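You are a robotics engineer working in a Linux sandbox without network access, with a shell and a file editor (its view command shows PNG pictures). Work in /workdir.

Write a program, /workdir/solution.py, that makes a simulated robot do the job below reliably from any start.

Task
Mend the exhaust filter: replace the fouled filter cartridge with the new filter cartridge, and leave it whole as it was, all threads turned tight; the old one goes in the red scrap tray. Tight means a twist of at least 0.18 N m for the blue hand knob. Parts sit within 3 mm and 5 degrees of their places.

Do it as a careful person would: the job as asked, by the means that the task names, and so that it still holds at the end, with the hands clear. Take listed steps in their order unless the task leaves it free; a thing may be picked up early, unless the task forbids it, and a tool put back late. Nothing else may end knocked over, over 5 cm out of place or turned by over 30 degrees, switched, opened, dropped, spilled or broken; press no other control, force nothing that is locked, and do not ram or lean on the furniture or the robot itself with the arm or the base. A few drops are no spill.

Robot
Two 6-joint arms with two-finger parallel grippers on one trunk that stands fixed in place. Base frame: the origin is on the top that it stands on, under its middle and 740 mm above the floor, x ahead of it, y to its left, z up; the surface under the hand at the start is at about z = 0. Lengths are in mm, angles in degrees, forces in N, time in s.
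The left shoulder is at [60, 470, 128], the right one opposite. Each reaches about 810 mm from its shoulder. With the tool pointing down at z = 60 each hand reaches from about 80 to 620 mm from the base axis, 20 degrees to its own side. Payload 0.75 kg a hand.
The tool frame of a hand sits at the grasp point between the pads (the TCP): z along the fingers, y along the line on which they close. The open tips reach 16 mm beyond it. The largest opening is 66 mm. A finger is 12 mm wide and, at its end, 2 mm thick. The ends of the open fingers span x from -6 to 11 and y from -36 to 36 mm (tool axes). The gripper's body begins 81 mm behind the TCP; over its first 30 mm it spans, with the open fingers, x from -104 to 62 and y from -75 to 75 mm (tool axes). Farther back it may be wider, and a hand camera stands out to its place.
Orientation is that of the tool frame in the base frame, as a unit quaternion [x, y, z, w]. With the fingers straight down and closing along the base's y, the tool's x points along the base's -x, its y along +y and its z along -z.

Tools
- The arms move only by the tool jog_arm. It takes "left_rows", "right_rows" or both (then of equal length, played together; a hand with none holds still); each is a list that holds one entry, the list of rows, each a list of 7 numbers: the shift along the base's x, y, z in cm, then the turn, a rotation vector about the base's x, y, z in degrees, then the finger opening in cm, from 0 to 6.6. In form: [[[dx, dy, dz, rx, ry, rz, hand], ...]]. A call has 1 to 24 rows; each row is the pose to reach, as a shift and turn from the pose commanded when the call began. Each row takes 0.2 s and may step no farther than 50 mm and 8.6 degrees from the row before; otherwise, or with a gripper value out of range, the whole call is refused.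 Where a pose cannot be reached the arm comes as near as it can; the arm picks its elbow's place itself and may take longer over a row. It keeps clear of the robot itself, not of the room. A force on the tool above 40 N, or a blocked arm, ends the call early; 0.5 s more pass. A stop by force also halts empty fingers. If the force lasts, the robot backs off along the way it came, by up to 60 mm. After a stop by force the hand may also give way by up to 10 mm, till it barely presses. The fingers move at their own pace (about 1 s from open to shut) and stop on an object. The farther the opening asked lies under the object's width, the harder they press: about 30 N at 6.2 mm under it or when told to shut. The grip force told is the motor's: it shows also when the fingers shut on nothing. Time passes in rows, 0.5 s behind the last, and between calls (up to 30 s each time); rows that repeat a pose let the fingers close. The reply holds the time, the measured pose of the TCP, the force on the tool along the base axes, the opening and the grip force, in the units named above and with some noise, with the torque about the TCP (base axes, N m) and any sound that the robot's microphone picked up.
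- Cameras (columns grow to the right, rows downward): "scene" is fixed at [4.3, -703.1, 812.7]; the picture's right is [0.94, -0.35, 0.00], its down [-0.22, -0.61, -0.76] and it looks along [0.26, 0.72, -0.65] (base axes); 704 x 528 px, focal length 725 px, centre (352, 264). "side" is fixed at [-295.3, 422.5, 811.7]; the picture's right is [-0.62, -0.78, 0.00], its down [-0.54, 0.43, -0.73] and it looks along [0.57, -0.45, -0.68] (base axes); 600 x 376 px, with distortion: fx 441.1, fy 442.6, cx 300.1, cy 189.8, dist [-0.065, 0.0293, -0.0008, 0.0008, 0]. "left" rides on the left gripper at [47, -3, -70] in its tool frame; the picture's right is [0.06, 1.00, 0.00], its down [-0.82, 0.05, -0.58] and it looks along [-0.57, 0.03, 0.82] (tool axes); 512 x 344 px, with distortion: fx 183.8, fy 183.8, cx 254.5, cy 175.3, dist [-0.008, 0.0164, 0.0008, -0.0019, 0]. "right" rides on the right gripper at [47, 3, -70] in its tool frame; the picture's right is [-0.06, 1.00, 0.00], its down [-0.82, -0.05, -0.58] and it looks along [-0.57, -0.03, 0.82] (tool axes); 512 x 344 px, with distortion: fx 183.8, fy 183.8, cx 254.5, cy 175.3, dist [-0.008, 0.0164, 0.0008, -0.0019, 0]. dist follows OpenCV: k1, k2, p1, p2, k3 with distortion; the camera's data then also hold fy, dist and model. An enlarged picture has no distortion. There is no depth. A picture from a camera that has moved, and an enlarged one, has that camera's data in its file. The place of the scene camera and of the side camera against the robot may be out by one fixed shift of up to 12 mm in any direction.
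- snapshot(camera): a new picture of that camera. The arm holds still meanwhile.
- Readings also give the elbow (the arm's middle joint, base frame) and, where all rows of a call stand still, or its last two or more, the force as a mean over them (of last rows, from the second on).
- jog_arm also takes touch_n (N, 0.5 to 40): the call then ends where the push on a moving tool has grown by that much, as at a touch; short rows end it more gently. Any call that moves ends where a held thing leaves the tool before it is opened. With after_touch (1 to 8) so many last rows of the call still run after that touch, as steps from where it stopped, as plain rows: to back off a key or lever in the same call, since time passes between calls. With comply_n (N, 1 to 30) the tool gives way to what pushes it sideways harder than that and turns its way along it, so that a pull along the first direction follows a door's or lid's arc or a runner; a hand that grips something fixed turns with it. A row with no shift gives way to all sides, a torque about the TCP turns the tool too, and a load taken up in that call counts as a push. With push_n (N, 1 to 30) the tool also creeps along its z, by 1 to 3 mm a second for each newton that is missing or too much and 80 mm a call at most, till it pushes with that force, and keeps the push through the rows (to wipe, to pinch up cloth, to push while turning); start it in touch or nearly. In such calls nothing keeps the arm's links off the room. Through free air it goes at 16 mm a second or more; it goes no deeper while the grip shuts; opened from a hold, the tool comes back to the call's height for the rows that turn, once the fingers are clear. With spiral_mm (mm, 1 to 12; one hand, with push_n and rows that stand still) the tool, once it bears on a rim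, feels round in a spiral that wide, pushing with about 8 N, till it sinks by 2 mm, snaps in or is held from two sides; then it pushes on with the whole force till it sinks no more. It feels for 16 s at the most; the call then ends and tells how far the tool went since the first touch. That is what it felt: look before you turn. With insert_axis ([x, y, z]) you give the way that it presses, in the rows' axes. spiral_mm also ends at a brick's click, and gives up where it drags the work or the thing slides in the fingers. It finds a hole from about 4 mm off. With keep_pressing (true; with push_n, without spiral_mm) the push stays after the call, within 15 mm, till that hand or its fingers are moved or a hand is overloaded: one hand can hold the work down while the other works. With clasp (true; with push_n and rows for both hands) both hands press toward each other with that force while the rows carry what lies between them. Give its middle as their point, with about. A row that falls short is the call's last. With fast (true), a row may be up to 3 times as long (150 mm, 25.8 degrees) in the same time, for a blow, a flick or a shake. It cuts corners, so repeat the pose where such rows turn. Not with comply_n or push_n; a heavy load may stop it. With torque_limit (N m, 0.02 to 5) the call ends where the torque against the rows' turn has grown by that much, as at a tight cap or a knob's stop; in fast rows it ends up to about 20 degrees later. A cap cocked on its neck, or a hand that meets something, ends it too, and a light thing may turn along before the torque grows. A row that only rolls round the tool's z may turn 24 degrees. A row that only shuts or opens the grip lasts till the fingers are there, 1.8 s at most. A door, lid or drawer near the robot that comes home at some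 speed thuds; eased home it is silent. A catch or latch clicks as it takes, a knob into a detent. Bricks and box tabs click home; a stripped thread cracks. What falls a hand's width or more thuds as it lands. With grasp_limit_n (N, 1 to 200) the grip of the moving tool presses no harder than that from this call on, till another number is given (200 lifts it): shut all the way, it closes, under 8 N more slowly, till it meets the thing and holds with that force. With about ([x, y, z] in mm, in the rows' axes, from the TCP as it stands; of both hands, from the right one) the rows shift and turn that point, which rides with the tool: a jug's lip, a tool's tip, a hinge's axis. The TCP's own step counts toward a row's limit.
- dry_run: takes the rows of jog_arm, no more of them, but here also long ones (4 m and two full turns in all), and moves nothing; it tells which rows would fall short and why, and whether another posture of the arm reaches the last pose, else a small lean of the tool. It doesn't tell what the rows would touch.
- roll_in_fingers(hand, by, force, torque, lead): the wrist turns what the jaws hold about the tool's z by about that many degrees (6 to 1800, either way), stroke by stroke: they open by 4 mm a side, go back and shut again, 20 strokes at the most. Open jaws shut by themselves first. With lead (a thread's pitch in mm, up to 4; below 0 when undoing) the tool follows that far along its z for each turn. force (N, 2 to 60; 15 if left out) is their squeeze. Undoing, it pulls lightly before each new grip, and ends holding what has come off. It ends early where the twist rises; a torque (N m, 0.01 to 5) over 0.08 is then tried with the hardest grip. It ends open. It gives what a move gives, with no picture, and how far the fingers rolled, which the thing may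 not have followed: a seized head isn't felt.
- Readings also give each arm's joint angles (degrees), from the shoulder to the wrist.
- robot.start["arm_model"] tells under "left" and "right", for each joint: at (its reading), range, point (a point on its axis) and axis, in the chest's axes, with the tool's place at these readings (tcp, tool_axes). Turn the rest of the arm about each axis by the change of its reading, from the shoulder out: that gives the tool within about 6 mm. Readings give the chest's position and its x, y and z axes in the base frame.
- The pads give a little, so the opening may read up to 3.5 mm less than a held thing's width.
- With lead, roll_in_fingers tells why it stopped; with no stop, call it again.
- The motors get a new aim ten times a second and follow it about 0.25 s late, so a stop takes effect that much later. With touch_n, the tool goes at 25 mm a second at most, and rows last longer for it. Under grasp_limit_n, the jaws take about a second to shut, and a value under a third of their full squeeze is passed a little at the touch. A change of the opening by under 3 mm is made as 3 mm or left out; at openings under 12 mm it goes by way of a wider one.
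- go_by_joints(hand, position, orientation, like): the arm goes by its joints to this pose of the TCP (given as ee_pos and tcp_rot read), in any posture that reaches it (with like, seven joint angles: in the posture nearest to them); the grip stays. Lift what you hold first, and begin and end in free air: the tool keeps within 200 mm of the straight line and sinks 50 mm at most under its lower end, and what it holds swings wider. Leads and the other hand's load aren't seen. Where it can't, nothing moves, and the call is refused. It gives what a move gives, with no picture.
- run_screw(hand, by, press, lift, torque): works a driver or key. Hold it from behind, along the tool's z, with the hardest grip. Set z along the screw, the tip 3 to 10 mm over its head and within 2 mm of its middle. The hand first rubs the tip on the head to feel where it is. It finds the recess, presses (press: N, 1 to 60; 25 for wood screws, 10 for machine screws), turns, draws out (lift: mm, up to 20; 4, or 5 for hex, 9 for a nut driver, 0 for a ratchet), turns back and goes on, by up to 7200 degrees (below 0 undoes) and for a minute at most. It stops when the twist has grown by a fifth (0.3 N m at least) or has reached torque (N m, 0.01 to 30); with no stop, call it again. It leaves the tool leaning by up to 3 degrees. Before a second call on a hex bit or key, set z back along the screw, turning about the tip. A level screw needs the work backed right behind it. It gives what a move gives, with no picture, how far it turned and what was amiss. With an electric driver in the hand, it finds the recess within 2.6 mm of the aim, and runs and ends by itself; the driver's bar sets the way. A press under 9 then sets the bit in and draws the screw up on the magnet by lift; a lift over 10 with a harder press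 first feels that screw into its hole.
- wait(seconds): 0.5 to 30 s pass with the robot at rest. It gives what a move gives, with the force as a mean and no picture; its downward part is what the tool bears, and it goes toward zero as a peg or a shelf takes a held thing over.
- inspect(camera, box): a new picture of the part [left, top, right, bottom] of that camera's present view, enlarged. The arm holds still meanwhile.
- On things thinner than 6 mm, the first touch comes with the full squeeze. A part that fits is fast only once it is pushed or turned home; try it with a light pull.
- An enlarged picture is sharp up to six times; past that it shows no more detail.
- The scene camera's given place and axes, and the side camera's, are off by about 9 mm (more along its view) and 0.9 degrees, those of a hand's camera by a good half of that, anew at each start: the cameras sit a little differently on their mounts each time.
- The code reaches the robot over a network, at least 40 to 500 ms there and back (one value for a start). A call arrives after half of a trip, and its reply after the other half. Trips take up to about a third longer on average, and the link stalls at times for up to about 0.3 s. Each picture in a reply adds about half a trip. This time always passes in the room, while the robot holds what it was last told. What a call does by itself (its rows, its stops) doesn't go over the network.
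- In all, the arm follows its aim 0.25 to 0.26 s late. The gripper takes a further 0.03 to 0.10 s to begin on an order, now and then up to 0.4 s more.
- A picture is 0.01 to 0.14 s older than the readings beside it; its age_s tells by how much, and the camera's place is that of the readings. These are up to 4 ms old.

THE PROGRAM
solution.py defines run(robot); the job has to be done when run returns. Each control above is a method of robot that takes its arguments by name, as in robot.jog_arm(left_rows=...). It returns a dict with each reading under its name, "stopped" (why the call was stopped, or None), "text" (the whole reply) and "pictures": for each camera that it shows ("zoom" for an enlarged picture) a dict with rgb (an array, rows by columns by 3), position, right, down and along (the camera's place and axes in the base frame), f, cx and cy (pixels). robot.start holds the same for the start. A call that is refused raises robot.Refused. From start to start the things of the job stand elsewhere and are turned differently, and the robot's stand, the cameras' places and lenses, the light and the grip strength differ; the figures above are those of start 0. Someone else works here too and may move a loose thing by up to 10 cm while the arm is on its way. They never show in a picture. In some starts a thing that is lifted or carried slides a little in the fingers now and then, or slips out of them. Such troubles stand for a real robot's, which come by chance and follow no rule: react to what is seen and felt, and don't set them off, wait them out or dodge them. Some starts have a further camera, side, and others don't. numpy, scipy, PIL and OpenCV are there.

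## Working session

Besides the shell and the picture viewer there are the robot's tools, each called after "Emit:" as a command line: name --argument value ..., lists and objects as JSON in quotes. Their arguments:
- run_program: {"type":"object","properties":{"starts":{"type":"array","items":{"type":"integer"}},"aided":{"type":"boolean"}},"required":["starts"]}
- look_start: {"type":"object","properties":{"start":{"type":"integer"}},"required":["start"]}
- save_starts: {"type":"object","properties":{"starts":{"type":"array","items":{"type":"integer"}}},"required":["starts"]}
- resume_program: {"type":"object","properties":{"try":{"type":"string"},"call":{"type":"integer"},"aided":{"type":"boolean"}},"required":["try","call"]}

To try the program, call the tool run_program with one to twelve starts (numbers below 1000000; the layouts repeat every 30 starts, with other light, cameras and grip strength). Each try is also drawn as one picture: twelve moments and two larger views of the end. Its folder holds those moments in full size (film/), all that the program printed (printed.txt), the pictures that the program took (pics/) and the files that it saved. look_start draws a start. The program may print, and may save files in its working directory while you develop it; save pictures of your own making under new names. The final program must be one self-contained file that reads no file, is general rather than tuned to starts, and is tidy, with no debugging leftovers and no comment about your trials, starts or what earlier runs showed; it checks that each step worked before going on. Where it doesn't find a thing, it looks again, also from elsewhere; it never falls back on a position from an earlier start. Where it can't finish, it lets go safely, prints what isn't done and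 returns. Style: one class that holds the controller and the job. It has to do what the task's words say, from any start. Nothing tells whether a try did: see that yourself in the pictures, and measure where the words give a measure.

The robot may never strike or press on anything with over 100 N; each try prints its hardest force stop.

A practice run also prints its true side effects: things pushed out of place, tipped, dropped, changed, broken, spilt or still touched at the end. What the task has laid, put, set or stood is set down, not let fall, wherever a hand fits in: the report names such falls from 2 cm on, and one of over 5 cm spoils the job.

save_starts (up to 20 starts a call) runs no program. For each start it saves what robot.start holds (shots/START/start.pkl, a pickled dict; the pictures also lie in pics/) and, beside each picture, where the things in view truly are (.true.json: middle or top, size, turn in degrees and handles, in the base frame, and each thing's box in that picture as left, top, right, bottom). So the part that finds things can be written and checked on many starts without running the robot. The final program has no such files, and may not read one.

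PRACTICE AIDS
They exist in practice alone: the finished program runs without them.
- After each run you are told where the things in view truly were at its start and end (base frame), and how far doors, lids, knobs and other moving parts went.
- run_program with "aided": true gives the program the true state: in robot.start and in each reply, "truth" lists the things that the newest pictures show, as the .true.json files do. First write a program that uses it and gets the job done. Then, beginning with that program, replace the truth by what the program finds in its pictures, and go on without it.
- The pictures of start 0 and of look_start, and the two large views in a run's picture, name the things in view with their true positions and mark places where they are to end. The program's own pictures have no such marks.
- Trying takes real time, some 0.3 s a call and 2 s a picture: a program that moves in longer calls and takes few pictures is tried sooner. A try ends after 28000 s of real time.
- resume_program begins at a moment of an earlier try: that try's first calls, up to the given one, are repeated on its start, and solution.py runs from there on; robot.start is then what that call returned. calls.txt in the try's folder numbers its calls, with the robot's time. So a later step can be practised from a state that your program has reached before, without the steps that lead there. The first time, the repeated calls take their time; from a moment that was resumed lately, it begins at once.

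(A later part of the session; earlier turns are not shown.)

```bash
cd /workdir; ls; ls src dev; wc -l src/*; cat src/p1_geometry.py
```

```text
L
__pycache__
build.sh
dev
pics
runs
shots
solution.py
src
start0
tab.py
v
dev:
a1.py
a2.py
a3.py
base0.py
c.txt
e1.py
e2.py
e3.py
e4.py
e5.py
e6.py
e7.py
g1.py
g2.pkl
g2.py
g3.py
g4.py
h1.py
h2.py
h3.py
h4.py
h5.py
h6.py
kin.py
lib.py
mont.py
shapes.py
vision.py
vz.py

src:
d1.py
p1_geometry.py
p2_parts.py
p4_job.py
r1.py
r2.py
t1.py
t2.py
  123 src/d1.py
  364 src/p1_geometry.py
  125 src/p2_parts.py
  732 src/p4_job.py
    9 src/r1.py
   28 src/r2.py
   87 src/t1.py
   86 src/t2.py
 1554 total
"""Replaces the cartridge of an exhaust filter with a two-armed robot.

Lengths are in mm and angles in degrees. A pose is a 4 x 4 matrix; a part's own frame has its
origin in the middle of its foot and z along its axis.
"""
from types import SimpleNamespace as Record

import cv2
import numpy as np
from numpy.linalg import inv, norm
from scipy import ndimage
from scipy.optimize import least_squares
from scipy.spatial.transform import Rotation

UP = np.array([0.0, 0.0, 1.0])


# ------------------------------------------------------------------ poses

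def unit(v):
    return np.asarray(v, float) / norm(v, axis=-1, keepdims=True)


def wrap(angle, period=360.0):
    return (angle + period / 2) % period - period / 2


def turn(rotvec):
    return Rotation.from_rotvec(np.array(rotvec, float), degrees=True).as_matrix()


def turn_of(R):
    return Rotation.from_matrix(R).as_rotvec(degrees=True)


def frame(p=(0, 0, 0), R=np.eye(3)):
    T = np.eye(4)
    T[:3, :3], T[:3, 3] = R, p
    return T


def upright(p, yaw=0.0):
    return frame(p, turn(yaw * UP))


def raised(T, height):
    return frame(height * UP) @ T


def put(T, points):
    return np.asarray(points, float) @ T[:3, :3].T + T[:3, 3]


def yaw_of(T):
    return np.degrees(np.arctan2(T[1, 0] - T[0, 1], T[0, 0] + T[1, 1]))


def lean_of(T):
    return np.degrees(np.arccos(np.clip(T[2, 2], -1, 1)))


def nudged(T, change, pivot=(0, 0, 0)):
    """T shifted by change[:3] and turned by change[3:] about its own axes through its point pivot."""
    R = turn(change[3:])
    return frame(change[:3]) @ T @ frame(pivot - R @ pivot, R)


def change_to(T, other, pivot=(0, 0, 0)):
    """The change with which nudged takes T to the other pose."""
    return np.r_[put(other, pivot) - put(T, pivot), turn_of(T[:3, :3].T @ other[:3, :3])]


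def pointing(p, yaw=0.0, tilt=0.0):
    """A tool pose with the fingers down, their tips swung by tilt towards the heading yaw."""
    return frame(p, turn(yaw * UP) @ turn([0, 180 - tilt, 0]))


# ------------------------------------------------------------------ arms

def arm_pose(arm, q):
    """The tool pose at these joint angles: waist, shoulder, elbow, forearm roll, wrist, roll."""
    upper = Rotation.from_euler("ZY", q[:2], degrees=True).as_matrix()
    fore = upper @ turn([0, q[2], 0])
    hand = fore @ Rotation.from_euler("ZYZ", q[3:], degrees=True).as_matrix()
    return frame(arm.shoulder + arm.links @ [upper[:, 2], fore[:, 2], hand[:, 2]], hand)


def arm_joints(arm, T):
    """The joint angles for a tool pose, elbow up; out of reach, the elbow comes out straight."""
    upper, fore, hand = arm.links
    x, y, z = wrist = T[:3, 3] - hand * T[:3, 2] - arm.shoulder
    bend = np.arccos(np.clip((wrist @ wrist - upper ** 2 - fore ** 2) / (2 * upper * fore), -1, 1))
    lean = np.arctan2(np.hypot(x, y), z) - np.arctan2(fore * np.sin(bend), upper + fore * np.cos(bend))
    waist = np.arctan2(y, x)
    rest = Rotation.from_euler("ZY", [waist, lean + bend]).inv() * Rotation.from_matrix(T[:3, :3])
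    return np.degrees([waist, lean, bend, *rest.as_euler("ZYZ")])


def reach_margin(arm, T):
    """By how many degrees the joints keep inside the range in which the arm is steady."""
    q = arm_joints(arm, T)
    return min(*(q - [-170, -60, 22, -120, 20, -168]), *([170, 90, 140, 120, 122, 168] - q))


def eased(length):
    """Shares of a way that is this many full steps long, starting and ending gently."""
    steps = [0.35, 0.7, *[1] * int(np.ceil(length - 2.3)), 0.7, 0.4, 0.15] if length > 1 else \
        [0.6, 0.3, 0.1] if length > 0.3 else [1]
    return np.cumsum(steps) / np.sum(steps)


# ------------------------------------------------------------------ pictures

ANY, BRIGHT = np.zeros(3), np.full(3, 1 / 3)
BLUE, RED, YELLOW = np.array([[-0.8, -0.2, 1.0], [1.0, -0.7, -0.3], [0.5, 0.5, -1.0]])


def view_of(picture):
    """A picture with its lens and the pose of its camera."""
    axes = np.column_stack([picture["right"], picture["down"], picture["along"]])
    return Record(rgb=np.asarray(picture["rgb"], np.float32), size=np.array(picture["rgb"].shape[1::-1]),
                  f=np.array([picture["f"], picture.get("fy", picture["f"])], float),
                  centre=np.array([picture["cx"], picture["cy"]], float) - 0.5,
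                  dist=np.array(picture.get("dist", [0] * 5), float),
                  pose=frame(picture["position"], Rotation.from_matrix(axes).as_matrix()),
                  clear=np.ones(picture["rgb"].shape[:2], np.uint8))


def project(view, points):
    q = (np.asarray(points, float) - view.pose[:3, 3]) @ view.pose[:3, :3]
    x, y = (np.clip(q[..., i] / np.maximum(q[..., 2], 1e-3), -3, 3) for i in range(2))
    k1, k2, p1, p2, k3 = view.dist
    r2 = x * x + y * y
    gain = 1 + r2 * (k1 + r2 * (k2 + r2 * k3))
    return np.stack([x * gain + 2 * p1 * x * y + p2 * (r2 + 2 * x * x),
                     y * gain + p1 * (r2 + 2 * y * y) + 2 * p2 * x * y], -1) * view.f + view.centre


def point_at(view, pixel, height):
    """The point at this height that the pixel shows."""
    flat = cv2.undistortPoints(((pixel - view.centre) / view.f).reshape(1, 1, 2), np.eye(3), view.dist)
    ray = view.pose[:3, :3] @ np.append(flat, 1)
    return view.pose[:3, 3] + ray * (height - view.pose[2, 3]) / min(ray[2], -0.05)


def scale_at(view, point):
    """Pixels to the millimetre at this point."""
    return view.f[0] / max((point - view.pose[:3, 3]) @ view.pose[:3, 2], 1.0)


def inside(view, pixels, margin=0):
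    return np.all((pixels >= margin) & (pixels <= view.size - 1 - margin), axis=-1)


def sample(view, pixels):
    at = [pixels[..., 1], pixels[..., 0]]
    return np.stack([ndimage.map_coordinates(view.rgb[..., c], at, order=1, mode="nearest")
                     for c in range(3)], -1)


def tint(rgb, colour):
    """How strongly pixels lean to this colour, whatever their brightness."""
    return rgb @ colour / (rgb.mean(-1) + 15)


def blank(view, corners):
    """Marks the part of the picture that the solid with these corners covers."""
    cv2.fillConvexPoly(view.clear, cv2.convexHull(np.rint(project(view, corners)).astype(np.int32)), 0)


def visible(view, points, others=()):
    """Which points are in the picture and not behind the fingers or the other (shape, pose) pairs."""
    pixels = project(view, points)
    column, row = np.moveaxis(np.clip(np.rint(pixels).astype(int), 0, view.size - 1), -1, 0)
    seen = inside(view, pixels, 3) & (view.clear[row, column] > 0)
    for shape, pose in others:
        seen &= ~hidden(shape, put(inv(pose), points), put(inv(pose), view.pose[:3, 3]), 1.5)
    return seen


# ------------------------------------------------------------------ shapes
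# An edge is a row of 12: point, tangent, outward direction, and the colour that drops going outward.
# A body is a turned solid, given by rows of (z, radius, depth of its lobes) from the foot up.

LOBES = 7


def edges_of(points, tangents, outward, colour):
    return np.hstack(np.broadcast_arrays(points, tangents, outward, colour))


def line(a, b, count, outward, colour):
    return edges_of(np.linspace(a, b, count), unit(np.subtract(b, a)), np.array(outward), colour)


def circle(radius, z, count, colour):
    a = np.linspace(0, 2 * np.pi, count, endpoint=False)
    radial = np.c_[np.cos(a), np.sin(a), 0 * a]
    return edges_of(radial * radius + z * UP, np.cross(UP, radial), radial, colour)


def shape_of(body, colour=ANY, marks=()):
    """A body, the colour of its outline, and further edges that go with it."""
    body = np.array([(*row, 0)[:3] for row in body], float)
    return Record(body=body, colour=colour, marks=np.vstack([np.zeros((0, 12)), *marks]),
                  middle=body[[0, -1], 0].mean() * UP)


def surround(shape, pose, margin):
    """Points all round the shape at this pose, with this many mm to spare."""
    rings = [circle(radius + margin, z, 12, ANY)[:, :3] for z, radius, _ in shape.body]
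    return put(pose, np.vstack([*rings, shape.marks[:, :3] + margin * shape.marks[:, 6:9]]))


def turned(shape, poses):
    """The poses, and for a lobed shape also its other turns about its axis."""
    yaws = np.arange(0, 360 / LOBES, 10.3) if shape.body[:, 2].any() else [0]
    return [pose @ upright((0, 0, 0), yaw) for pose in poses for yaw in yaws]


def lobed(radius, depth, angle):
    return radius - depth * (1 - np.cos(LOBES * angle)) / 2


def hidden(shape, points, eye, margin=-0.35):
    """Which points the shape's body, grown by the margin, hides from the eye."""
    heights = shape.body[:, 0]
    z = np.unique(np.r_[heights, np.arange(heights[0], heights[-1], 2.0)])
    rise = eye[2] - points[:, 2:]
    share = (z - points[:, 2:]) / np.where(np.abs(rise) < 1e-6, 1e-6, rise)
    x, y = (points[:, i, None] + share * (eye[i] - points[:, i, None]) for i in range(2))
    radius, depth = (np.interp(z, heights, shape.body[:, i]) for i in (1, 2))
    within = np.hypot(x, y) < lobed(radius, depth, np.arctan2(y, x)) + margin
    return np.any(within & (share > 0.002) & (share < 1), axis=1)


def outline(shape, eye):
    """The edges along which the body's surface turns away from the eye."""
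    count = LOBES * int(np.clip(shape.body[:, 1].max(), 4, 16))
    a = np.linspace(0, 2 * np.pi, count, endpoint=False)
    z, radius, depth = (shape.body[:, i, None] for i in range(3))

    def surface(angle):
        r = lobed(radius, depth, angle)
        return np.stack([r * np.cos(angle), r * np.sin(angle), z + 0 * angle], -1)

    rings, along = surface(a), unit(surface(a + 1e-3) - surface(a - 1e-3))
    sides = unit(np.cross(along[:-1] + along[1:], np.diff(rings, axis=0)))
    top = np.broadcast_to(UP, (1, count, 3))
    faces = np.concatenate([-top, sides, top])
    facing = np.sum(faces * (eye - np.concatenate([rings[:1], rings])), -1)
    rim = (facing[:-1] > 0) != (facing[1:] > 0)
    edges = [edges_of(rings[rim], along[rim], (faces[:-1] + faces[1:])[rim], shape.colour)]
    for i, k in zip(*np.nonzero((facing[1:-1] > 0) != np.roll(facing[1:-1] > 0, -1, axis=1))):
        n = (k + 1) % count
        share = facing[i + 1, k] / (facing[i + 1, k] - facing[i + 1, n])
        low, high = (rings[j, k] + share * (rings[j, n] - rings[j, k]) for j in (i, i + 1))
        if norm(high - low) > 6:
            edges.append(line(low, high, int(norm(high - low) / 3), sides[i, k], shape.colour))
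    return np.vstack(edges)


# ------------------------------------------------------------------ fitting shapes to pictures

def edges_in(view, shape, pose, others):
    """The shape's edges that show in the picture, their pixels and their outward normals there."""
    eye = put(inv(pose), view.pose[:3, 3])
    edges = np.vstack([shape.marks, outline(shape, eye)])
    edges = edges[~hidden(shape, edges[:, :3], eye)]
    edges = edges[visible(view, put(pose, edges[:, :3]), others)]
    at, ahead, out = (project(view, put(pose, edges[:, :3] + 0.01 * d)) for d in (0, edges[:, 3:6], edges[:, 6:9]))
    across = unit(ahead - at + 1e-12)[:, ::-1] * [1, -1]
    return edges, at, across * np.where(np.sum(across * (out - at), -1) < 0, -1, 1)[:, None]


def contrast(drop, colours):
    """How much of its edge's colour a drop in red, green and blue holds; any change counts for ANY."""
    return np.where(colours.any(-1), np.maximum(np.sum(drop * colours, -1), 0), np.sqrt(np.mean(drop ** 2, -1)))


def search(view, shape, poses, span, others=()):
    """Slides the shape over the picture by up to span mm from each pose; the outcomes, best first."""
    scale = scale_at(view, put(poses[len(poses) // 2], shape.middle))
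    stride = max(1, int(scale * 0.7))
    blurred = cv2.GaussianBlur(view.rgb, (0, 0), 0.5 + 0.6 * stride)
    floor = 0.012 * blurred.mean(-1, keepdims=True) + 0.8
    slopes = np.stack([cv2.Sobel(blurred, cv2.CV_32F, *d) / 8 / floor for d in ((1, 0), (0, 1))], -2)
    outcomes = []
    for pose in poses:
        edges, at, across = edges_in(view, shape, pose, others)
        if len(at) < 30:
            continue
        middle = put(pose, shape.middle)
        count = int(span * scale_at(view, middle) / stride) + 1
        shifts = stride * np.mgrid[-count:count + 1, -count:count + 1].reshape(2, -1).T
        score = np.zeros(len(shifts))
        for i in np.linspace(0, len(at) - 1, 100).astype(int):
            u = np.clip(np.rint(at[i]).astype(int) + shifts, 0, view.size - 1)
            slope, colour = slopes[u[:, 1], u[:, 0]], edges[i, 9:]
            sideways = across[i, ::-1] * [1, -1] @ slope
            crossing = contrast(-across[i] @ slope, colour)
            skew = contrast(sideways, colour) + contrast(-sideways, colour) * colour.any()
            score += (crossing - skew) / (crossing + skew + 1) / 100
        moved = point_at(view, project(view, middle) + shifts[score.argmax()], middle[2])
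        outcomes.append(Record(score=score.max(), pose=frame(moved - middle) @ pose))
    return sorted(outcomes, key=lambda outcome: -outcome.score)


def nearest_steps(view, edges, at, across, reach):
    """For each edge point, how far along its normal the picture shows that edge, and how surely."""
    blur = min(1.6, 0.6 + reach / 8)
    offsets = np.arange(-np.ceil(reach + 2 * blur + 1), np.ceil(reach + 2 * blur + 1) + 0.1, 0.5)
    grid = at[:, None] + offsets[:, None] * across[:, None]
    strip = sum(sample(view, grid + s * across[:, None, ::-1] * [1, -1]) for s in (-1.2, 0, 1.2)) / 3
    drop = -2 * ndimage.gaussian_filter1d(strip, 2 * blur, axis=1, order=1, mode="nearest")
    strength = contrast(drop, edges[:, None, 9:]) / (0.012 * ndimage.gaussian_filter1d(strip.mean(-1), 4) + 0.8)
    inner = strength[:, 1:-1]
    peaks = (inner >= strength[:, :-2]) & (inner > strength[:, 2:]) & (np.abs(offsets[1:-1]) <= reach)
    k = 1 + np.argmax(peaks * np.sqrt(inner) * np.exp(-0.7 * (offsets[1:-1] / reach) ** 2), axis=1)
    low, top, high = (strength[np.arange(len(k)), k + d] for d in (-1, 0, 1))
    found = offsets[k] + 0.25 * np.clip((low - high) / np.minimum(low - 2 * top + high, -1e-6), -1, 1)
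    return found, np.clip(top - 0.6, 0, 2) / 2 * peaks.any(1)


def fit(view, shape, prior, spread, others=(), start=None, reaches=(3, 2, 1.2, 0.8, 0.6)):
    """The pose near the prior at which the shape's edges meet the picture's.

    spread is how far the prior may be out, as a change for nudged. The result holds the pose, the
    share of its edges that the picture bears out, and the weight of what the picture alone tells.
    """
    x = np.zeros(6) if start is None else change_to(prior, start, shape.middle)
    stiffness = np.diag(1 / np.square(spread, dtype=float))

    def placed(change):
        return nudged(prior, change, shape.middle)

    def depths(change):
        return np.sum(project(view, put(placed(change), edges[:, :3])) * across, -1)

    for reach in reaches:
        edges, at, across = edges_in(view, shape, placed(x), others)
        if len(edges) < 20:
            return Record(pose=prior, support=0.0, count=0)
        reach = max(2.0, reach * scale_at(view, put(placed(x), shape.middle)))
        found, trust = nearest_steps(view, edges, at, across, reach)
        miss = -found
        J = np.column_stack([depths(x + 0.01 * d) - depths(x) for d in np.eye(6)]) / 0.01
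        for width in np.geomspace(reach / 1.5, max(0.6, reach / 4), 5):
            weighted = J.T * 0.5 * trust / (1 + (miss / width) ** 2) ** 2
            step = np.linalg.solve(weighted @ J + stiffness, weighted @ miss + stiffness @ x)
            x, miss = x - step, miss - J @ step
    good = (np.abs(miss) < max(1.0, 0.5 * reach)) & (trust > 0.15)
    return Record(pose=placed(x), support=good.mean(), count=good.sum(), weight=weighted @ J, points=edges[:, :3], good=good)


def match(view, shape, priors, span, spread, others=()):
    """Searches for the shape within span mm of the priors and fits it; the best of up to three fits."""
    best = Record(pose=priors[0], support=0.0, count=0)
    for found in search(view, shape, priors, span, others)[:3]:
        seen = fit(view, shape, found.pose, spread, others)
        best = seen if seen.support > best.support else best
        if best.support > 0.78:
            break
    return best
```

```bash
cd /workdir; cat src/p2_parts.py; cat build.sh; cat src/d1.py; cat src/r1.py; cat src/r2.py; cat L
```

```text
# ------------------------------------------------------------------ the things of the job

SEAT, RIM, KNOB_SEAT, THREAD_TOP, ROD_TIP, PITCH = 46.0, 52.0, 138.0, 143.7, 147.2, 1.0


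def plate_edges(x=33.33, y=61.5, z=4.7):
    """The top edges of the filter's foot plate, but for where the pipes cross them."""
    sides = [line((s * x, 2 - y, z), (s * x, y - 2, z), 60, (s, 0, 0), BRIGHT) for s in (-1, 1)]
    ends = [line((t * 17, s * y, z), (t * (x - 2), s * y, z), 10, (0, s, 0), BRIGHT)
            for s in (-1, 1) for t in (-1, 1)]
    return sides + ends


BASE = shape_of([(56, 3), (ROD_TIP - 0.7, 3), (ROD_TIP, 2.3)], ANY, [*plate_edges(), circle(21.5, SEAT, 60, -RED)])
CUP = shape_of([(5, 30), (SEAT - 1, 30)])
KNOB = shape_of([(0, 9), (12.29, 9), (12.3, 16.63, 2.47), (13.67, 18, 2.47), (23.63, 18, 2.47),
                 (25, 16.63, 2.47)], BLUE)
DOME = shape_of([(0, 24.2), (82.7, 24.2), (87.8, 22.7), (91, 18), (92, 3.8)], ANY,
                [circle(3.8, 92, 40, -BRIGHT), circle(18.1, 91.1, 70, ANY)])
CARTRIDGE = shape_of([(0, 15.8), (0.8, 16.55), (65, 16.35), (65.1, 16.55), (73.3, 16.55), (74, 15.9)], ANY,
                     [circle(3.65, 74, 60, -BRIGHT)])


def finger_corners(side, opening, margin=0):
    """Corners of the solid that holds one finger with its links, in the tool frame."""
    return [(x, side * (opening / 2 + y), z) for z, back, front, thick in ((17, -7, 11, 4), (-60, -22, 22, 65))
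            for x in (back - margin / 2, front + margin / 2) for y in (-margin, thick + margin)]


def hand_points(opening):
    """Points on the fingers, the camera and the body of a gripper, in the tool frame."""
    fingers = [(x * (8 + 0.18 * d), y * (opening / 2 + 3 + 0.45 * d), 16 - d)
               for d in range(0, 90, 12) for x in (-1, 1) for y in (-1, 1)]
    camera = [(x, y, -66) for x in (35, 72) for y in (-25, 0, 25)]
    body = [(x, y, -81) for x in np.linspace(-104, 75, 8) for y in np.linspace(-75, 75, 7)]
    return np.array(fingers + camera + body)


# ------------------------------------------------------------------ maps of the table

CELL = 4.0
TABLE = np.stack(np.meshgrid(np.arange(-140, 680, CELL), np.arange(-600, 600, CELL), 0.0, indexing="ij"), -1)[:, :, 0]


def distances_from(point):
    return norm(TABLE[..., :2] - point[:2], axis=-1)


def top_view(view, mask, height=0.0, others=()):
    """A mask of the picture laid out over the table's cells, as it would lie at this height."""
    points = TABLE + height * UP
    pixels = project(view, points).astype(np.float32)
    cells = cv2.remap(mask.astype(np.uint8), pixels, None, cv2.INTER_NEAREST) > 0
    cells[cells] = visible(view, points[cells], others)
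    return cells


def tray_in(views):
    """The middle of the red patch that is most like the scrap tray in size, and how unlike it is."""
    best = Record(middle=None, unlike=1.0)
    for view in views:
        red = top_view(view, tint(cv2.GaussianBlur(view.rgb, (0, 0), 1), RED) > 0.8, 25)
        labels, count = ndimage.label(ndimage.binary_closing(red, iterations=4))
        for label in range(1, count + 1):
            centre, sides, _ = cv2.minAreaRect(TABLE[labels == label][:, :2].astype(np.float32))
            unlike = norm(np.sort(sides) / (120, 150) - 1)
            if unlike < best.unlike:
                best = Record(middle=np.array([*centre, 0]), unlike=unlike)
    return best


def is_brown(view, shape, pose):
    """Whether the thing at this pose has the colour of a fouled cartridge."""
    points = put(pose, np.linspace(0.5, 0.9, 9)[:, None] * shape.body[-1, 0] * UP)
    return np.median(tint(sample(view, project(view, points)), np.array([1, 0, -1]))) > 0.45


def guesses(views, shape, others):
    """Poses at which the shape may be standing on the table, likeliest first."""
    tiles = [upright(point) for point in TABLE[30:160:9, 50:250:9].reshape(-1, 3)]
    found = []
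    for view in views:
        shown = visible(view, np.array([put(tile, shape.middle) for tile in tiles]))
        found += search(view, shape, [tile for tile, show in zip(tiles, shown) if show], 22, others)[:10]
    poses = []
    for guess in sorted(found, key=lambda guess: -guess.score):
        if all(norm((guess.pose - pose)[:3, 3]) > 25 for pose in poses):
            poses.append(guess.pose)
    return poses


def bare_pixels(view):
    """The pixels that show plain table, and those that show the black of the robot."""
    logs = np.log(cv2.GaussianBlur(view.rgb, (0, 0), 1.3) + 12)
    light = logs.mean(-1, keepdims=True)
    layers = np.dstack([light, 3 * (logs - light)])
    slope = norm(np.dstack([cv2.Sobel(layers, cv2.CV_32F, *d) / 8 for d in ((1, 0), (0, 1))]), axis=-1)
    clear = view.clear > 0
    smooth = clear & (slope < max(0.016, 2.8 * np.percentile(slope[clear], 30)))
    usual = np.median(layers[smooth], axis=0)
    black = ndimage.binary_opening(layers[..., 0] < usual[0] - 0.75, iterations=3)
    labels, _ = ndimage.label(ndimage.binary_opening(smooth & ~black, iterations=2, border_value=1))
    wide = np.bincount(labels.ravel()) > 0.035 * clear.sum()
    grey = norm(layers[..., 1:] - usual[1:], axis=-1) < 0.3
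    return (labels > 0) & wide[labels] & grey, ndimage.binary_dilation(black, iterations=4)


def clutter_heights(taken):
    """Heights to allow for over the cells that something unknown covers; wide things may be tall."""
    wide = ndimage.distance_transform_edt(taken) * CELL > 14
    whole = ndimage.distance_transform_edt(~wide) * CELL < 14 + 30
    depth = ndimage.distance_transform_edt(whole) * CELL - 30
    return np.where(depth > 0, np.minimum(2.2 * depth + 20, 275), 0)


def clearance_field(heights):
    """For each cell and each level above it, the distance to the nearest thing."""
    return ndimage.distance_transform_edt(np.arange(0, 340, 8.0) >= heights[..., None], sampling=(CELL, CELL, 8))


def clearance(field, points):
    index = (points - TABLE[0, 0]) / (CELL, CELL, 8)
    return ndimage.map_coordinates(field, index.T, order=1, mode="nearest").min()
#!/bin/bash
cd /workdir/src; cat p1_geometry.py p2_parts.py p4_job.py "$@" > ../solution.py; python3 -m py_compile ../solution.py


import pickle, time
from PIL import Image
np.set_printoptions(precision=2, suppress=True, linewidth=170)


def overlay(v, fits, s=1):
    im = cv2.resize(np.clip(v.rgb + (v.clear[..., None] == 0) * np.array([0, 15, 30]), 0, 255).astype(np.uint8), None, fx=s, fy=s, interpolation=cv2.INTER_CUBIC)
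    for f in fits:
        for p, g in zip((f[0] + .5) * s, f[1]):
            cv2.circle(im, (int(p[0]), int(p[1])), 0 if s == 1 else 1, (0, 255, 0) if g else (255, 0, 0), -1)
    return im


class Counter:
    def __init__(self, robot, n=0): self.robot, self.n, self.start, self.Refused = robot, n, robot.start, robot.Refused

    def __getattr__(self, name):
        def call(**k):
            self.n += 1
            return getattr(self.robot, name)(**k)
        return call


LOG = open('log.txt', 'w', buffering=1)
def log(*a): print(*a, file=LOG)


_match = match
JOB = []
def match(view, shape, priors, span, spread, others=()):
    r = _match(view, shape, priors, span, spread, others)
    self, prior = JOB[0], priors[len(priors) // 2]
    name = [n for n in ('KNOB', 'BASE', 'DOME', 'CARTRIDGE') if globals()[n] is shape][0]
    if hasattr(r, 'points'):
        view.fits.append((project(view, put(r.pose, r.points)), r.good))
    Image.fromarray(overlay(view, view.fits[-2:])).save('o%03d.jpg' % view.number, quality=92)
    if self.verbose:
        log('  v%d %s sup %.2f n %d d %s at %s lean %.1f' % (view.number, name, r.support, r.count, change_to(prior, r.pose, shape.middle)[:3].round(1), r.pose[:3, 3].round(1), lean_of(r.pose)))
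        pickle.dump(dict(rgb=view.rgb.astype(np.uint8), f=view.f, centre=view.centre, dist=view.dist, pose=view.pose, clear=view.clear, name=name, priors=priors, others=others, held=view.held, base=self.base, fit=r.pose, spread=spread, span=span), open('m%03d.pkl' % view.number, 'wb'))
    return r


class Dev(FilterJob):
    def __init__(self, robot):
        super().__init__(robot); JOB.append(self)

    def turn_knob(self, arm, angle, *a, **k):
        r = super().turn_knob(arm, angle, *a, **k)
        if abs(angle) < 100: log('  turn %.0f q %.0f twist %.2f z %.2f' % (angle, arm.q[5], arm.twist, self.knob.pose[2, 3]))
        return r

    def find_tray(self, *a):
        super().find_tray(*a); log('  tray', self.tray)

    def recover(self, part):
        import sys; log('RECOVER', repr(sys.exception()), self.robot.n); print('recover', repr(sys.exception()))
        self.dump('recover'); super().recover(part)

    count = 0
    t = 0

    def read(self, reply):
        super().read(reply)
        self.t = reply['t']; self.reply = reply
        if reply['stopped']: log('   STOP %.0f:' % self.t, reply['stopped'][:140])
        for line in reply['text'].split('\n'):
            if 'sound' in line.lower() or 'heard' in line.lower(): log('   SOUND %.0f' % self.t, line[:160])

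    def look(self, arm, points=None):
        v = super().look(arm, points)
        self.count += 1; v.number = self.count; v.fits = []
        v.held = arm.held.name if arm.held else None
        if points is None and self.verbose: pickle.dump(dict(rgb=v.rgb.astype(np.uint8), f=v.f, centre=v.centre, dist=v.dist, pose=v.pose, clear=v.clear), open('s%03d.pkl' % v.number, 'wb'))
        return v

    verbose = False

    def find_filter(self, views):
        super().find_filter(views)
        for a in self.arms: log(a.name, a.offsets, change_to(a.nominal_mount, a.mount))
        log('base', self.base[:2, 3], 'res', norm(self.last[:-24].reshape(-1, 6), axis=1).round(1))
        self.verbose = True
        for v in views: pickle.dump(dict(rgb=v.rgb.astype(np.uint8), f=v.f, centre=v.centre, dist=v.dist, pose=self.camera_of(v), clear=v.clear), open('s%03d.pkl' % v.number, 'wb'))

    def settle(self, arm, goal, point=(0, 0, 0), *a, **k):
        n = self.robot.n
        ok = super().settle(arm, goal, point, *a, **k)
        log('  settle', ok, self.robot.n - n, change_to(goal, self.tool(arm), point)[:5].round(1), 'z %.0f' % goal[2, 3])
        return ok

    def press(self, arm, goal, depth, *a, **k):
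        r = super().press(arm, goal, depth, *a, **k)
        log('  press %.0f short %.1f' % (depth, r), change_to(goal, self.tool(arm))[:3], 'F', arm.force, 'foot', self.pose_of(arm.held)[:3, 3] if arm.held else '')
        return r

    def plan_pick(self, part, place):
        arm, T = super().plan_pick(part, place)
        log('  plan', part.name, arm.name, T[:3, 3], 'tilt %.0f yaw %.0f' % (180 - lean_of(T), np.degrees(np.arctan2(-T[0, 1], T[1, 1]))))
        return arm, T

    def set_fingers(self, arm, opening, *a):
        super().set_fingers(arm, opening, *a)
        if opening == 0: log('  width %.1f' % arm.width)

    def dump(self, name):
        robot, self.robot = self.robot, None
        sightings, self.sightings = self.sightings, []
        pickle.dump(self.__dict__, open('state_%s_%d.pkl' % (name, robot.n), 'wb'))
        self.robot, self.sightings = robot, sightings


def traced(name):
    def method(self, *a, **k):
        log('%s  call %d t %.0f' % (name.upper(), self.robot.n, self.t), *[x.name for x in a if hasattr(x, 'name')])
        self.dump(name)
        return getattr(FilterJob, name)(self, *a, **k)
    setattr(Dev, name, method)


for _name in ('unscrew', 'pick', 'set_aside', 'scrap', 'thread', 'locate', 'screw', 'tighten'):
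    if hasattr(FilterJob, _name): traced(_name)


def run(robot):
    j = Dev(Counter(robot))
    try:
        j.work()
    except Exception as e:
        import traceback; traceback.print_exc(file=LOG); print('FAILED', repr(e))
    j.dump('end')


def restore(robot, path):
    j = Dev(Counter(robot, int(path.split('_')[-1][:-4])))
    keep = j.robot
    j.__dict__.update(pickle.load(open('/workdir/runs/' + path, 'rb')))
    j.robot = keep
    for p in j.parts: p.shape = {'knob': KNOB, 'dome': DOME}.get(p.name, CARTRIDGE)
    return j


def run(robot):
    j = restore(robot, '017_start4/state_tighten_270.pkl')
    arm = j.arms[0]
    for stroke in range(4):
        j.regrip(arm)
        out = []
        while arm.q[5] < 100:
            ok = j.roll(arm, 60, 3, torque_limit=0.15)
            out.append('%.0f:%.2f/%.1f' % (arm.q[5], arm.torque[2], arm_joints(arm, arm.command)[5] - arm.q[5]))
            if not ok: print(j.reply['stopped']); break
        print(' '.join(out), arm.width)
        j.knob.pose = raised(j.knob.pose, -0.8)
        if not ok: break
    for i in range(3):
        j.read(robot.wait(seconds=0.5)); print(arm.q[5], arm.torque)
    for i in range(3):
        j.roll(arm, 2, 1); print(arm.q[5], arm.torque)
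#!/bin/bash
cut -c1-160 /workdir/runs/$1/log.txt | grep -v '^    [a-z~ ]\|^  File'
```

```bash
cd /workdir; sed -n 1,380p src/p4_job.py
```

```text
# ------------------------------------------------------------------ the job

PLAY = np.array([0.1, 0.68, 0.42, 0.18, 0.18, 0.15])    # how far each joint's aim leads before it moves
OFFSET_SPREAD = np.array([1.5, 1.5, 1.5, 2.0, 2.0, 2.0])
MOUNT_SPREAD = np.array([3.5, 3.5, 3.5, 0.6, 0.6, 0.6])
OPEN, TRAVEL_HEIGHT, STROKE = 66.0, 210.0, 320.0
TWIST_NEEDED, TWIST_AIM = 0.18, 0.36    # N m
SHIFTS = [(0, 0), (0, 0), (1.2, 0), (-0.6, 1), (-0.6, -1), (-1.2, 0), (0.6, -1), (0.6, 1)]


class FilterJob:
    """Steers both arms by their hand cameras and changes the cartridge."""

    def __init__(self, robot):
        self.robot = robot
        self.arms = [self.make_arm("left", 1), self.make_arm("right", -1)]
        self.knob = self.make_part("knob", KNOB, hold=22, width=34, seat=KNOB_SEAT)
        self.dome = self.make_part("dome", DOME, hold=64, width=47, seat=SEAT)
        self.old = self.make_part("fouled cartridge", CARTRIDGE, hold=60, width=32, seat=SEAT)
        self.new = self.make_part("new cartridge", CARTRIDGE, hold=60, width=32, seat=SEAT)
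        self.parts = [self.knob, self.dome, self.old, self.new]
        self.base = self.tray = None
        self.sightings = []
        self.bare = np.zeros(TABLE.shape[:2], bool)
        self.clutter = np.zeros(TABLE.shape[:2])

    def make_arm(self, name, side):
        start = self.robot.start
        model = start["arm_model"][name]
        points = np.array([*(model["point"][i] for i in (1, 3, 5)), model["tcp"]])
        return Record(name=name, side=side, shoulder=points[0] + start["chest position"],
                      links=norm(np.diff(points, axis=0), axis=1), offsets=np.zeros(6), sag=np.zeros(6),
                      opening=OPEN, held=None)

    @staticmethod
    def make_part(name, shape, hold, width, seat):
        """hold is the height above its foot at which it is taken, seat the height of its place."""
        return Record(name=name, shape=shape, hold=hold, width=width, seat=seat, pose=None)

    # -------------------------------------------------------------- moving

    def wake(self):
        """Learns where the arms stand and where their cameras are said to sit."""
        self.read(self.robot.wait(seconds=0.5))
        for arm in self.arms:
            arm.command = arm_pose(arm, arm.q)
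            arm.lens = view_of(self.robot.snapshot(camera=arm.name)["pictures"][arm.name])
            arm.mount = arm.nominal_mount = inv(arm.command) @ arm.lens.pose

    def read(self, reply):
        for arm in self.arms:
            R = Rotation.from_quat(reply[arm.name + "_tcp_rot"]).as_matrix()
            arm.q = arm_joints(arm, frame(reply[arm.name + "_ee_pos"], R))
            arm.width = reply[arm.name + "_gripper_width"]
            arm.force = np.array(reply[arm.name + "_force"])
            arm.twist = -R[:, 2] @ reply[arm.name + "_wrist_torque"]

    @staticmethod
    def tool(arm):
        """Where the tool truly is."""
        return arm_pose(arm, arm.q + arm.offsets)

    def send(self, arm, moves, end, **options):
        """Runs rows of (shift, turn) that end at this pose; False if the call was stopped on the way."""
        rows = [[*shift / 10, *rotvec, arm.opening / 10] for shift, rotvec in moves]
        reply = self.robot.jog_arm(**{arm.name + "_rows": [np.round(rows, 4).tolist()]}, **options)
        self.read(reply)
        arm.command = arm_pose(arm, arm.q) if reply["stopped"] else end
        return not reply["stopped"]

    def jog(self, arm, aims):
        """Sends the motors through these poses."""
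        begin = arm.command
        moves = [(T[:3, 3] - begin[:3, 3], turn_of(T[:3, :3] @ begin[:3, :3].T)) for T in aims]
        return self.send(arm, moves, aims[-1])

    def roll(self, arm, angle, pace=22, **options):
        """Turns the last joint alone, by up to pace degrees a row."""
        angles = np.linspace(0, angle, int(np.ceil(abs(angle) / pace)) + 1)[1:]
        moves = [(np.zeros(3), a * arm.command[:3, 2]) for a in angles]
        return self.send(arm, moves, arm.command @ upright((0, 0, 0), angle), **options)

    def set_fingers(self, arm, opening):
        arm.opening = opening
        self.jog(arm, [arm.command] * 2)

    def follow(self, arm, path, free=True):
        """Takes the tool through these poses, each joint's aim leading by its play.

        What the aims still lead by at the end of a move through free air is put down to sag.
        """
        slack = np.clip((arm_joints(arm, arm.command) - arm.q - arm.sag) / PLAY, -1, 1)
        q, aims = arm.q, []
        for goal in [arm_joints(arm, T) - arm.offsets for T in path]:
            slack = np.clip(slack + (goal - q) / 0.06, -1, 1)
            aims.append(arm_pose(arm, goal + arm.sag + slack * PLAY))
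            q = goal
        done = all(self.jog(arm, chunk) for chunk in np.array_split(aims, -(-len(aims) // 22)))
        if done and free:
            lead = arm_joints(arm, arm.command) - arm.q
            arm.sag = np.clip(np.clip(arm.sag, lead - PLAY, lead + PLAY), -1.5, 1.5)
        return done

    def slide(self, arm, goal, pace=14, free=True):
        """Moves the tool straight to the goal, by up to pace mm a row."""
        begin = self.tool(arm)
        way = change_to(begin, goal)
        shares = eased(max(norm(way[:3]) / pace, norm(way[3:]) / 5))
        return self.follow(arm, [nudged(begin, share * way) for share in shares], free)

    def settle(self, arm, goal, point=(0, 0, 0), across=1.0, along=2.5, tries=6, pace=14):
        """Moves to the goal and corrects till this point of the tool frame is near enough to it."""
        self.slide(arm, goal, pace)
        for _ in range(tries):
            miss = change_to(goal, self.tool(arm), point)
            if norm(miss[:2]) < across and abs(miss[2]) < along and norm(miss[3:5]) < max(0.7, across / 2):
                return True
            short = arm_joints(arm, goal) - arm.offsets - arm.q
            begun = arm.q
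            self.slide(arm, goal)
            stuck = (np.abs(arm.q - begun) < 0.4 * np.abs(short)) & (np.abs(short) > 0.12)
            arm.sag = arm.sag + 0.6 * stuck * np.clip(short, -0.5, 0.5)
        return False

    def press(self, arm, goal, depth, pace=4):
        """Aims this far below the goal (above it, if negative); by how much the tool falls short."""
        aim = raised(goal, -depth)
        self.slide(arm, aim, pace, free=False)
        return abs(self.tool(arm)[2, 3] - aim[2, 3])

    def ease(self, arm):
        """Takes the strain off the arm where it stands."""
        self.jog(arm, [arm_pose(arm, arm.q + arm.sag)] * 2)

    def travel(self, arm, goal):
        """Moves up, over everything on the table, and down to the goal."""
        self.rest(self.arms[arm is self.arms[0]])
        self.swing(arm, goal)

    def swing(self, arm, goal):
        height = self.safe_height(arm)
        if self.tool(arm)[2, 3] < height - 12:
            self.slide(arm, raised(self.tool(arm), height - self.tool(arm)[2, 3]), 20)
        begin, end = self.tool(arm), raised(goal, max(0, height - goal[2, 3]))
        first, last = arm_joints(arm, begin), arm_joints(arm, end)
        samples = [arm_pose(arm, q) for q in np.linspace(first, last, 9)]
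        steps = np.array([change_to(a, b) for a, b in zip(samples, samples[1:])])
        length = 8 * max(norm(steps[:, :3], axis=1).max() / 30, norm(steps[:, 3:], axis=1).max() / 6.5)
        path = [(arm_pose(arm, first + s * (last - first)), begin[2, 3] + s * (end[2, 3] - begin[2, 3]))
                for s in eased(length)]
        self.follow(arm, [raised(T, max(0, z - T[2, 3])) for T, z in path])
        if goal[2, 3] < height:
            self.slide(arm, goal, 20)

    @staticmethod
    def safe_height(arm):
        return max(TRAVEL_HEIGHT, ROD_TIP + 16 + arm.held.hold) if arm.held else TRAVEL_HEIGHT

    def rest(self, arm):
        home = pointing([230, 400 * arm.side, 310])
        if norm(self.tool(arm)[:3, 3] - home[:3, 3]) > 50:
            self.swing(arm, home)

    # -------------------------------------------------------------- looking

    def look(self, arm, points=None):
        """A picture from the arm's camera, enlarged round these points if any are given."""
        if points is None:
            view = view_of(self.robot.snapshot(camera=arm.name)["pictures"][arm.name])
        else:
            arm.lens.pose = self.tool(arm) @ arm.mount
            pixels, size = project(arm.lens, points), arm.lens.size
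            box = size * np.clip(np.max(np.ptp(pixels, axis=0) / size), 1 / 5, 1)
            corner = np.clip((pixels.min(0) + pixels.max(0) - box) / 2, 0, size - box)
            reply = self.robot.inspect(camera=arm.name, box=np.rint([*corner, *corner + box]).astype(int).tolist())
            view = view_of(reply["pictures"]["zoom"])
        view.arm, view.q = arm, arm_joints(arm, view.pose @ inv(arm.nominal_mount))
        arm.q = view.q
        view.pose = self.camera_of(view)
        if not arm.held:
            for side in (-1, 1):
                blank(view, put(self.tool(arm), finger_corners(side, arm.width, 6)))
        return view

    @staticmethod
    def camera_of(view):
        return arm_pose(view.arm, view.q + view.arm.offsets) @ view.arm.mount

    def pose_of(self, part):
        holder = next((arm for arm in self.arms if arm.held is part), None)
        return self.tool(holder) @ holder.grip if holder else part.pose

    def hiders(self, subject):
        """The (shape, pose) pairs that may stand between a camera and the subject."""
        known = [(part.shape, self.pose_of(part)) for part in self.parts
                 if part is not subject and part.pose is not None]
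        return known + [(CUP, self.base)] if self.base is not None else known

    def sight(self, arm, part, span=10):
        """Looks at a part where it is thought to be; its fitted pose, or None if it isn't there."""
        prior, others = self.pose_of(part), self.hiders(part)
        if self.on_rod(prior) and part is not self.knob:
            others.append((BASE, self.base))
        view = self.look(arm, surround(part.shape, prior, span + 3))
        spread = (3, 3, 4, 3, 3, 20) if arm.held is part else (4, 4, 3, 1, 1, 20)
        choices = [[raised(prior, rise) for rise in (-4, 0, 4)]]
        if arm.held is part:
            tool = self.tool(arm)
            choices.append([tool @ frame([0, 0, slide], turn([0, swing, 0])) @ arm.grip
                            for slide in (-14, -7, 0, 7, 14) for swing in (-24, -16, -8, 0, 8, 16, 24)])
        for priors in choices:
            seen = match(view, part.shape, turned(part.shape, priors), span, spread, others)
            if seen.support > 0.55 and seen.count > 60:
                mistaken = part.shape is CARTRIDGE and is_brown(view, CARTRIDGE, seen.pose) != (part is self.old)
                return None if mistaken else seen.pose
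        return None

    # -------------------------------------------------------------- getting to know the place

    def survey(self):
        views = []
        for arm in self.arms:
            for x in (320, 200, 80):
                self.travel(arm, pointing([x, 190 * arm.side, 320]))
                views.append(self.look(arm))
        self.find_filter(views)
        for view in views:
            view.pose = self.camera_of(view)
        self.find_tray(views)
        self.locate(self.new, views)
        self.map_table(views)

    def knob_places(self, views):
        """Where blue spots of the knob's size would lie if they were the filter's knob, likeliest first."""
        spots = []
        for view in views:
            blue = (tint(cv2.GaussianBlur(view.rgb, (0, 0), 0.8), BLUE) > 0.55).astype(np.uint8)
            _, _, stats, centres = cv2.connectedComponentsWithStats(blue)
            for area, centre in zip(stats[1:, cv2.CC_STAT_AREA], centres[1:]):
                place = point_at(view, centre, KNOB_SEAT + 18)
                size = area / (np.pi * (17 * scale_at(view, place)) ** 2)
                if 0.5 < size < 2 and 80 < place[0] < 450 and abs(place[1]) < 350:
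                    spots.append(place * (1, 1, 0))
        places = []
        while spots:
            near = max((norm(np.array(spots) - spot, axis=1) < 35 for spot in spots), key=np.sum)
            places.append(np.mean(np.array(spots)[near], axis=0))
            spots = list(np.array(spots)[~near])
        return places

    def nearest_arm(self, point):
        return min(self.arms, key=lambda arm: norm(point - arm.shoulder))

    @staticmethod
    def watch_pose(arm, point, height=240, roll=None):
        """A pose at this height that points the tool at the point.

        The camera looks along the base's x unless the last joint is given a roll.
        """
        heading = np.degrees(np.arctan2(*(point - arm.shoulder)[1::-1]))
        for tilt in range(0, 60, 5):
            pose = pointing(point, heading, tilt) @ frame([0, 0, (point[2] - height) / np.cos(np.radians(tilt))])
            if reach_margin(arm, pose) > 5:
                break
        return pose @ upright((0, 0, 0), heading if roll is None else roll * arm.side)

    def find_filter(self, views):
        """Finds the filter and, from its look in many pictures, how the arms' readings are out."""
        def sighted(arm, roll, margin, *yaws):
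            self.travel(arm, self.watch_pose(arm, put(self.base, 70 * UP), roll=roll))
            corners = [surround(BASE, self.base, margin), surround(KNOB, self.knob.pose, 15)]
            return self.sight_filter(self.look(arm, np.vstack(corners)), *yaws)

        for place in self.knob_places(views):
            self.place_filter(upright(place))
            near = self.nearest_arm(place)
            if sighted(near, -60, 35, np.arange(-90, 90, 5)):
                break
        else:
            raise RuntimeError("the filter was not found")
        far = self.arms[near is self.arms[0]]
        for arm, roll in ((near, 50), (near, 160), (far, -60), (far, 50), (far, 160)):
            sighted(arm, roll, 25)
        for view in views:
            self.sight_filter(view)

    def place_filter(self, base):
        self.base = base
        for part in (self.knob, self.dome, self.old):
            part.pose = raised(base, part.seat)

    def sight_filter(self, view, yaws=(-6, -3, 0, 3, 6)):
        """Fits the shut filter's knob and plate in the view and takes them into the calibration."""
        view.pose = self.camera_of(view)
        knobs = turned(KNOB, [raised(self.knob.pose, rise) for rise in (-12, 0, 12)])
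        knob = match(view, KNOB, knobs, 30, (8, 8, 8, 3, 3, 20))
        if knob.support < 0.7:
            return False
        shift = frame(put(knob.pose, KNOB.middle) - put(self.knob.pose, KNOB.middle))
        plates = [shift @ self.base @ upright((0, 0, 0), yaw) for yaw in yaws]
        others = [(shape, shift @ pose) for shape, pose in self.hiders(None)]
        plate = match(view, BASE, plates, 16, (8, 8, 8, 3, 3, 4), others)
        if plate.support < 0.6:
            return False
        if not self.sightings:
            self.base = upright(self.base[:3, 3], yaw_of(plate.pose))
        for seen, shape, seat, radius, loose in ((knob, KNOB, KNOB_SEAT, 17, 1e4), (plate, BASE, 0, 60, 0.02)):
            ray = put(seen.pose, shape.middle) - view.pose[:3, 3]
            depth = 0.4 * ray / scale_at(view, put(seen.pose, shape.middle)) / radius
            doubt = inv(seen.weight + 1e-4 * np.eye(6)) + np.diag([0.09, 0.09, 0.09, loose, loose, loose])
            doubt[:3, :3] += np.outer(depth, depth)
            self.sightings.append(Record(view=view, pose=inv(view.pose) @ seen.pose, seat=seat, pivot=shape.middle,
                                         whiten=np.linalg.cholesky(inv(doubt)).T))
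        self.calibrate()
        return True

    def calibrate(self):
        """Solves for the joints' offsets, the cameras' mounts and the filter's place."""
        spread = np.tile(np.r_[OFFSET_SPREAD, MOUNT_SPREAD], 2)

        def misses(x):
            for arm, own in zip(self.arms, x[3:].reshape(2, 12)):
                arm.offsets, arm.mount = own[:6], nudged(arm.nominal_mount, own[6:])
            self.place_filter(upright([*x[:2], 0], x[2]))
            rows = [s.whiten @ change_to(self.camera_of(s.view) @ s.pose, raised(self.base, s.seat), s.pivot)
                    for s in self.sightings]
            return np.concatenate([*(row / (1 + row @ row / 16) ** 0.25 for row in rows), x[3:] / spread])

        guess = [self.base[:2, 3], [yaw_of(self.base)]]
        for arm in self.arms:
            guess += [arm.offsets, change_to(arm.nominal_mount, arm.mount)]
        self.last = misses(least_squares(misses, np.concatenate(guess), diff_step=None, method="lm", max_nfev=400).x)

    def map_table(self, views):
        """Works out which cells of the table are bare, and what height to allow for over the others."""
        bare, taken = np.zeros((2, *TABLE.shape[:2]))
        for view in views:
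            plain, black = bare_pixels(view)
            bare += top_view(view, plain)
            taken += top_view(view, ~plain & ~black, others=self.hiders(None))
        self.bare = ndimage.binary_closing(bare > 2 * taken, iterations=2)
        known = (distances_from(self.base[:3, 3]) < 75) | (distances_from(self.new.pose[:3, 3]) < 50) | \
            (distances_from(self.tray) < 110) | (distances_from(np.zeros(3)) < 80)
        self.clutter = clutter_heights(~self.bare & ~known & ((taken > 0) | (TABLE[..., 0] > 300)))

    def find_tray(self, views=()):
        """Finds the scrap tray in the views or, failing that, by looking from several sides."""
        arm = self.nearest_arm(self.tray if self.tray is not None else np.array([250, 250, 0]))
        seen = tray_in(views)
        for shift in ((0, -120), (0, -120), (-90, -60), (90, -120), (0, 60), (-90, 60), (90, 60)):
            if seen.unlike < 0.22:
                break
            near = next(p for p in (seen.middle, self.tray, np.array([250, 250, 0])) if p is not None)
            self.travel(arm, self.watch_pose(arm, near + (*shift, 0), 290))
            seen = tray_in([self.look(arm)])
        if seen.unlike > 0.35:
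            raise RuntimeError("the scrap tray was not found")
        self.tray = seen.middle

    def has_room(self, part, pose):
        """Whether the part could be at this pose without being inside the mast, the filter or another part."""
        middle = put(pose, part.shape.middle)
        x, y, _ = np.abs(put(inv(self.base), middle))
        others = [put(other.pose, other.shape.middle) for other in self.parts
                  if other is not part and other.pose is not None]
        return (x > 40 or y > 68) and norm(middle[:2]) > 45 and all(norm((middle - o)[:2]) > 25 for o in others)

    def locate(self, part, views=()):
        """Finds a part on the table: first where the views suggest, then looking from all round."""
        last = part.pose[:3, 3] * (1, 1, 0) if part.pose is not None else np.array([200.0, 0, 0])
        part.pose = None
        spots = sorted((np.array([x, y, 0]) for x in (60, 190, 320) for y in (-220, -70, 70, 220)),
                       key=lambda spot: norm(spot - last))
        for spot in [None, last, *spots]:
            if spot is not None:
                arm = self.nearest_arm(spot)
                self.travel(arm, self.watch_pose(arm, spot, 290))
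                views = [self.look(arm)]
```

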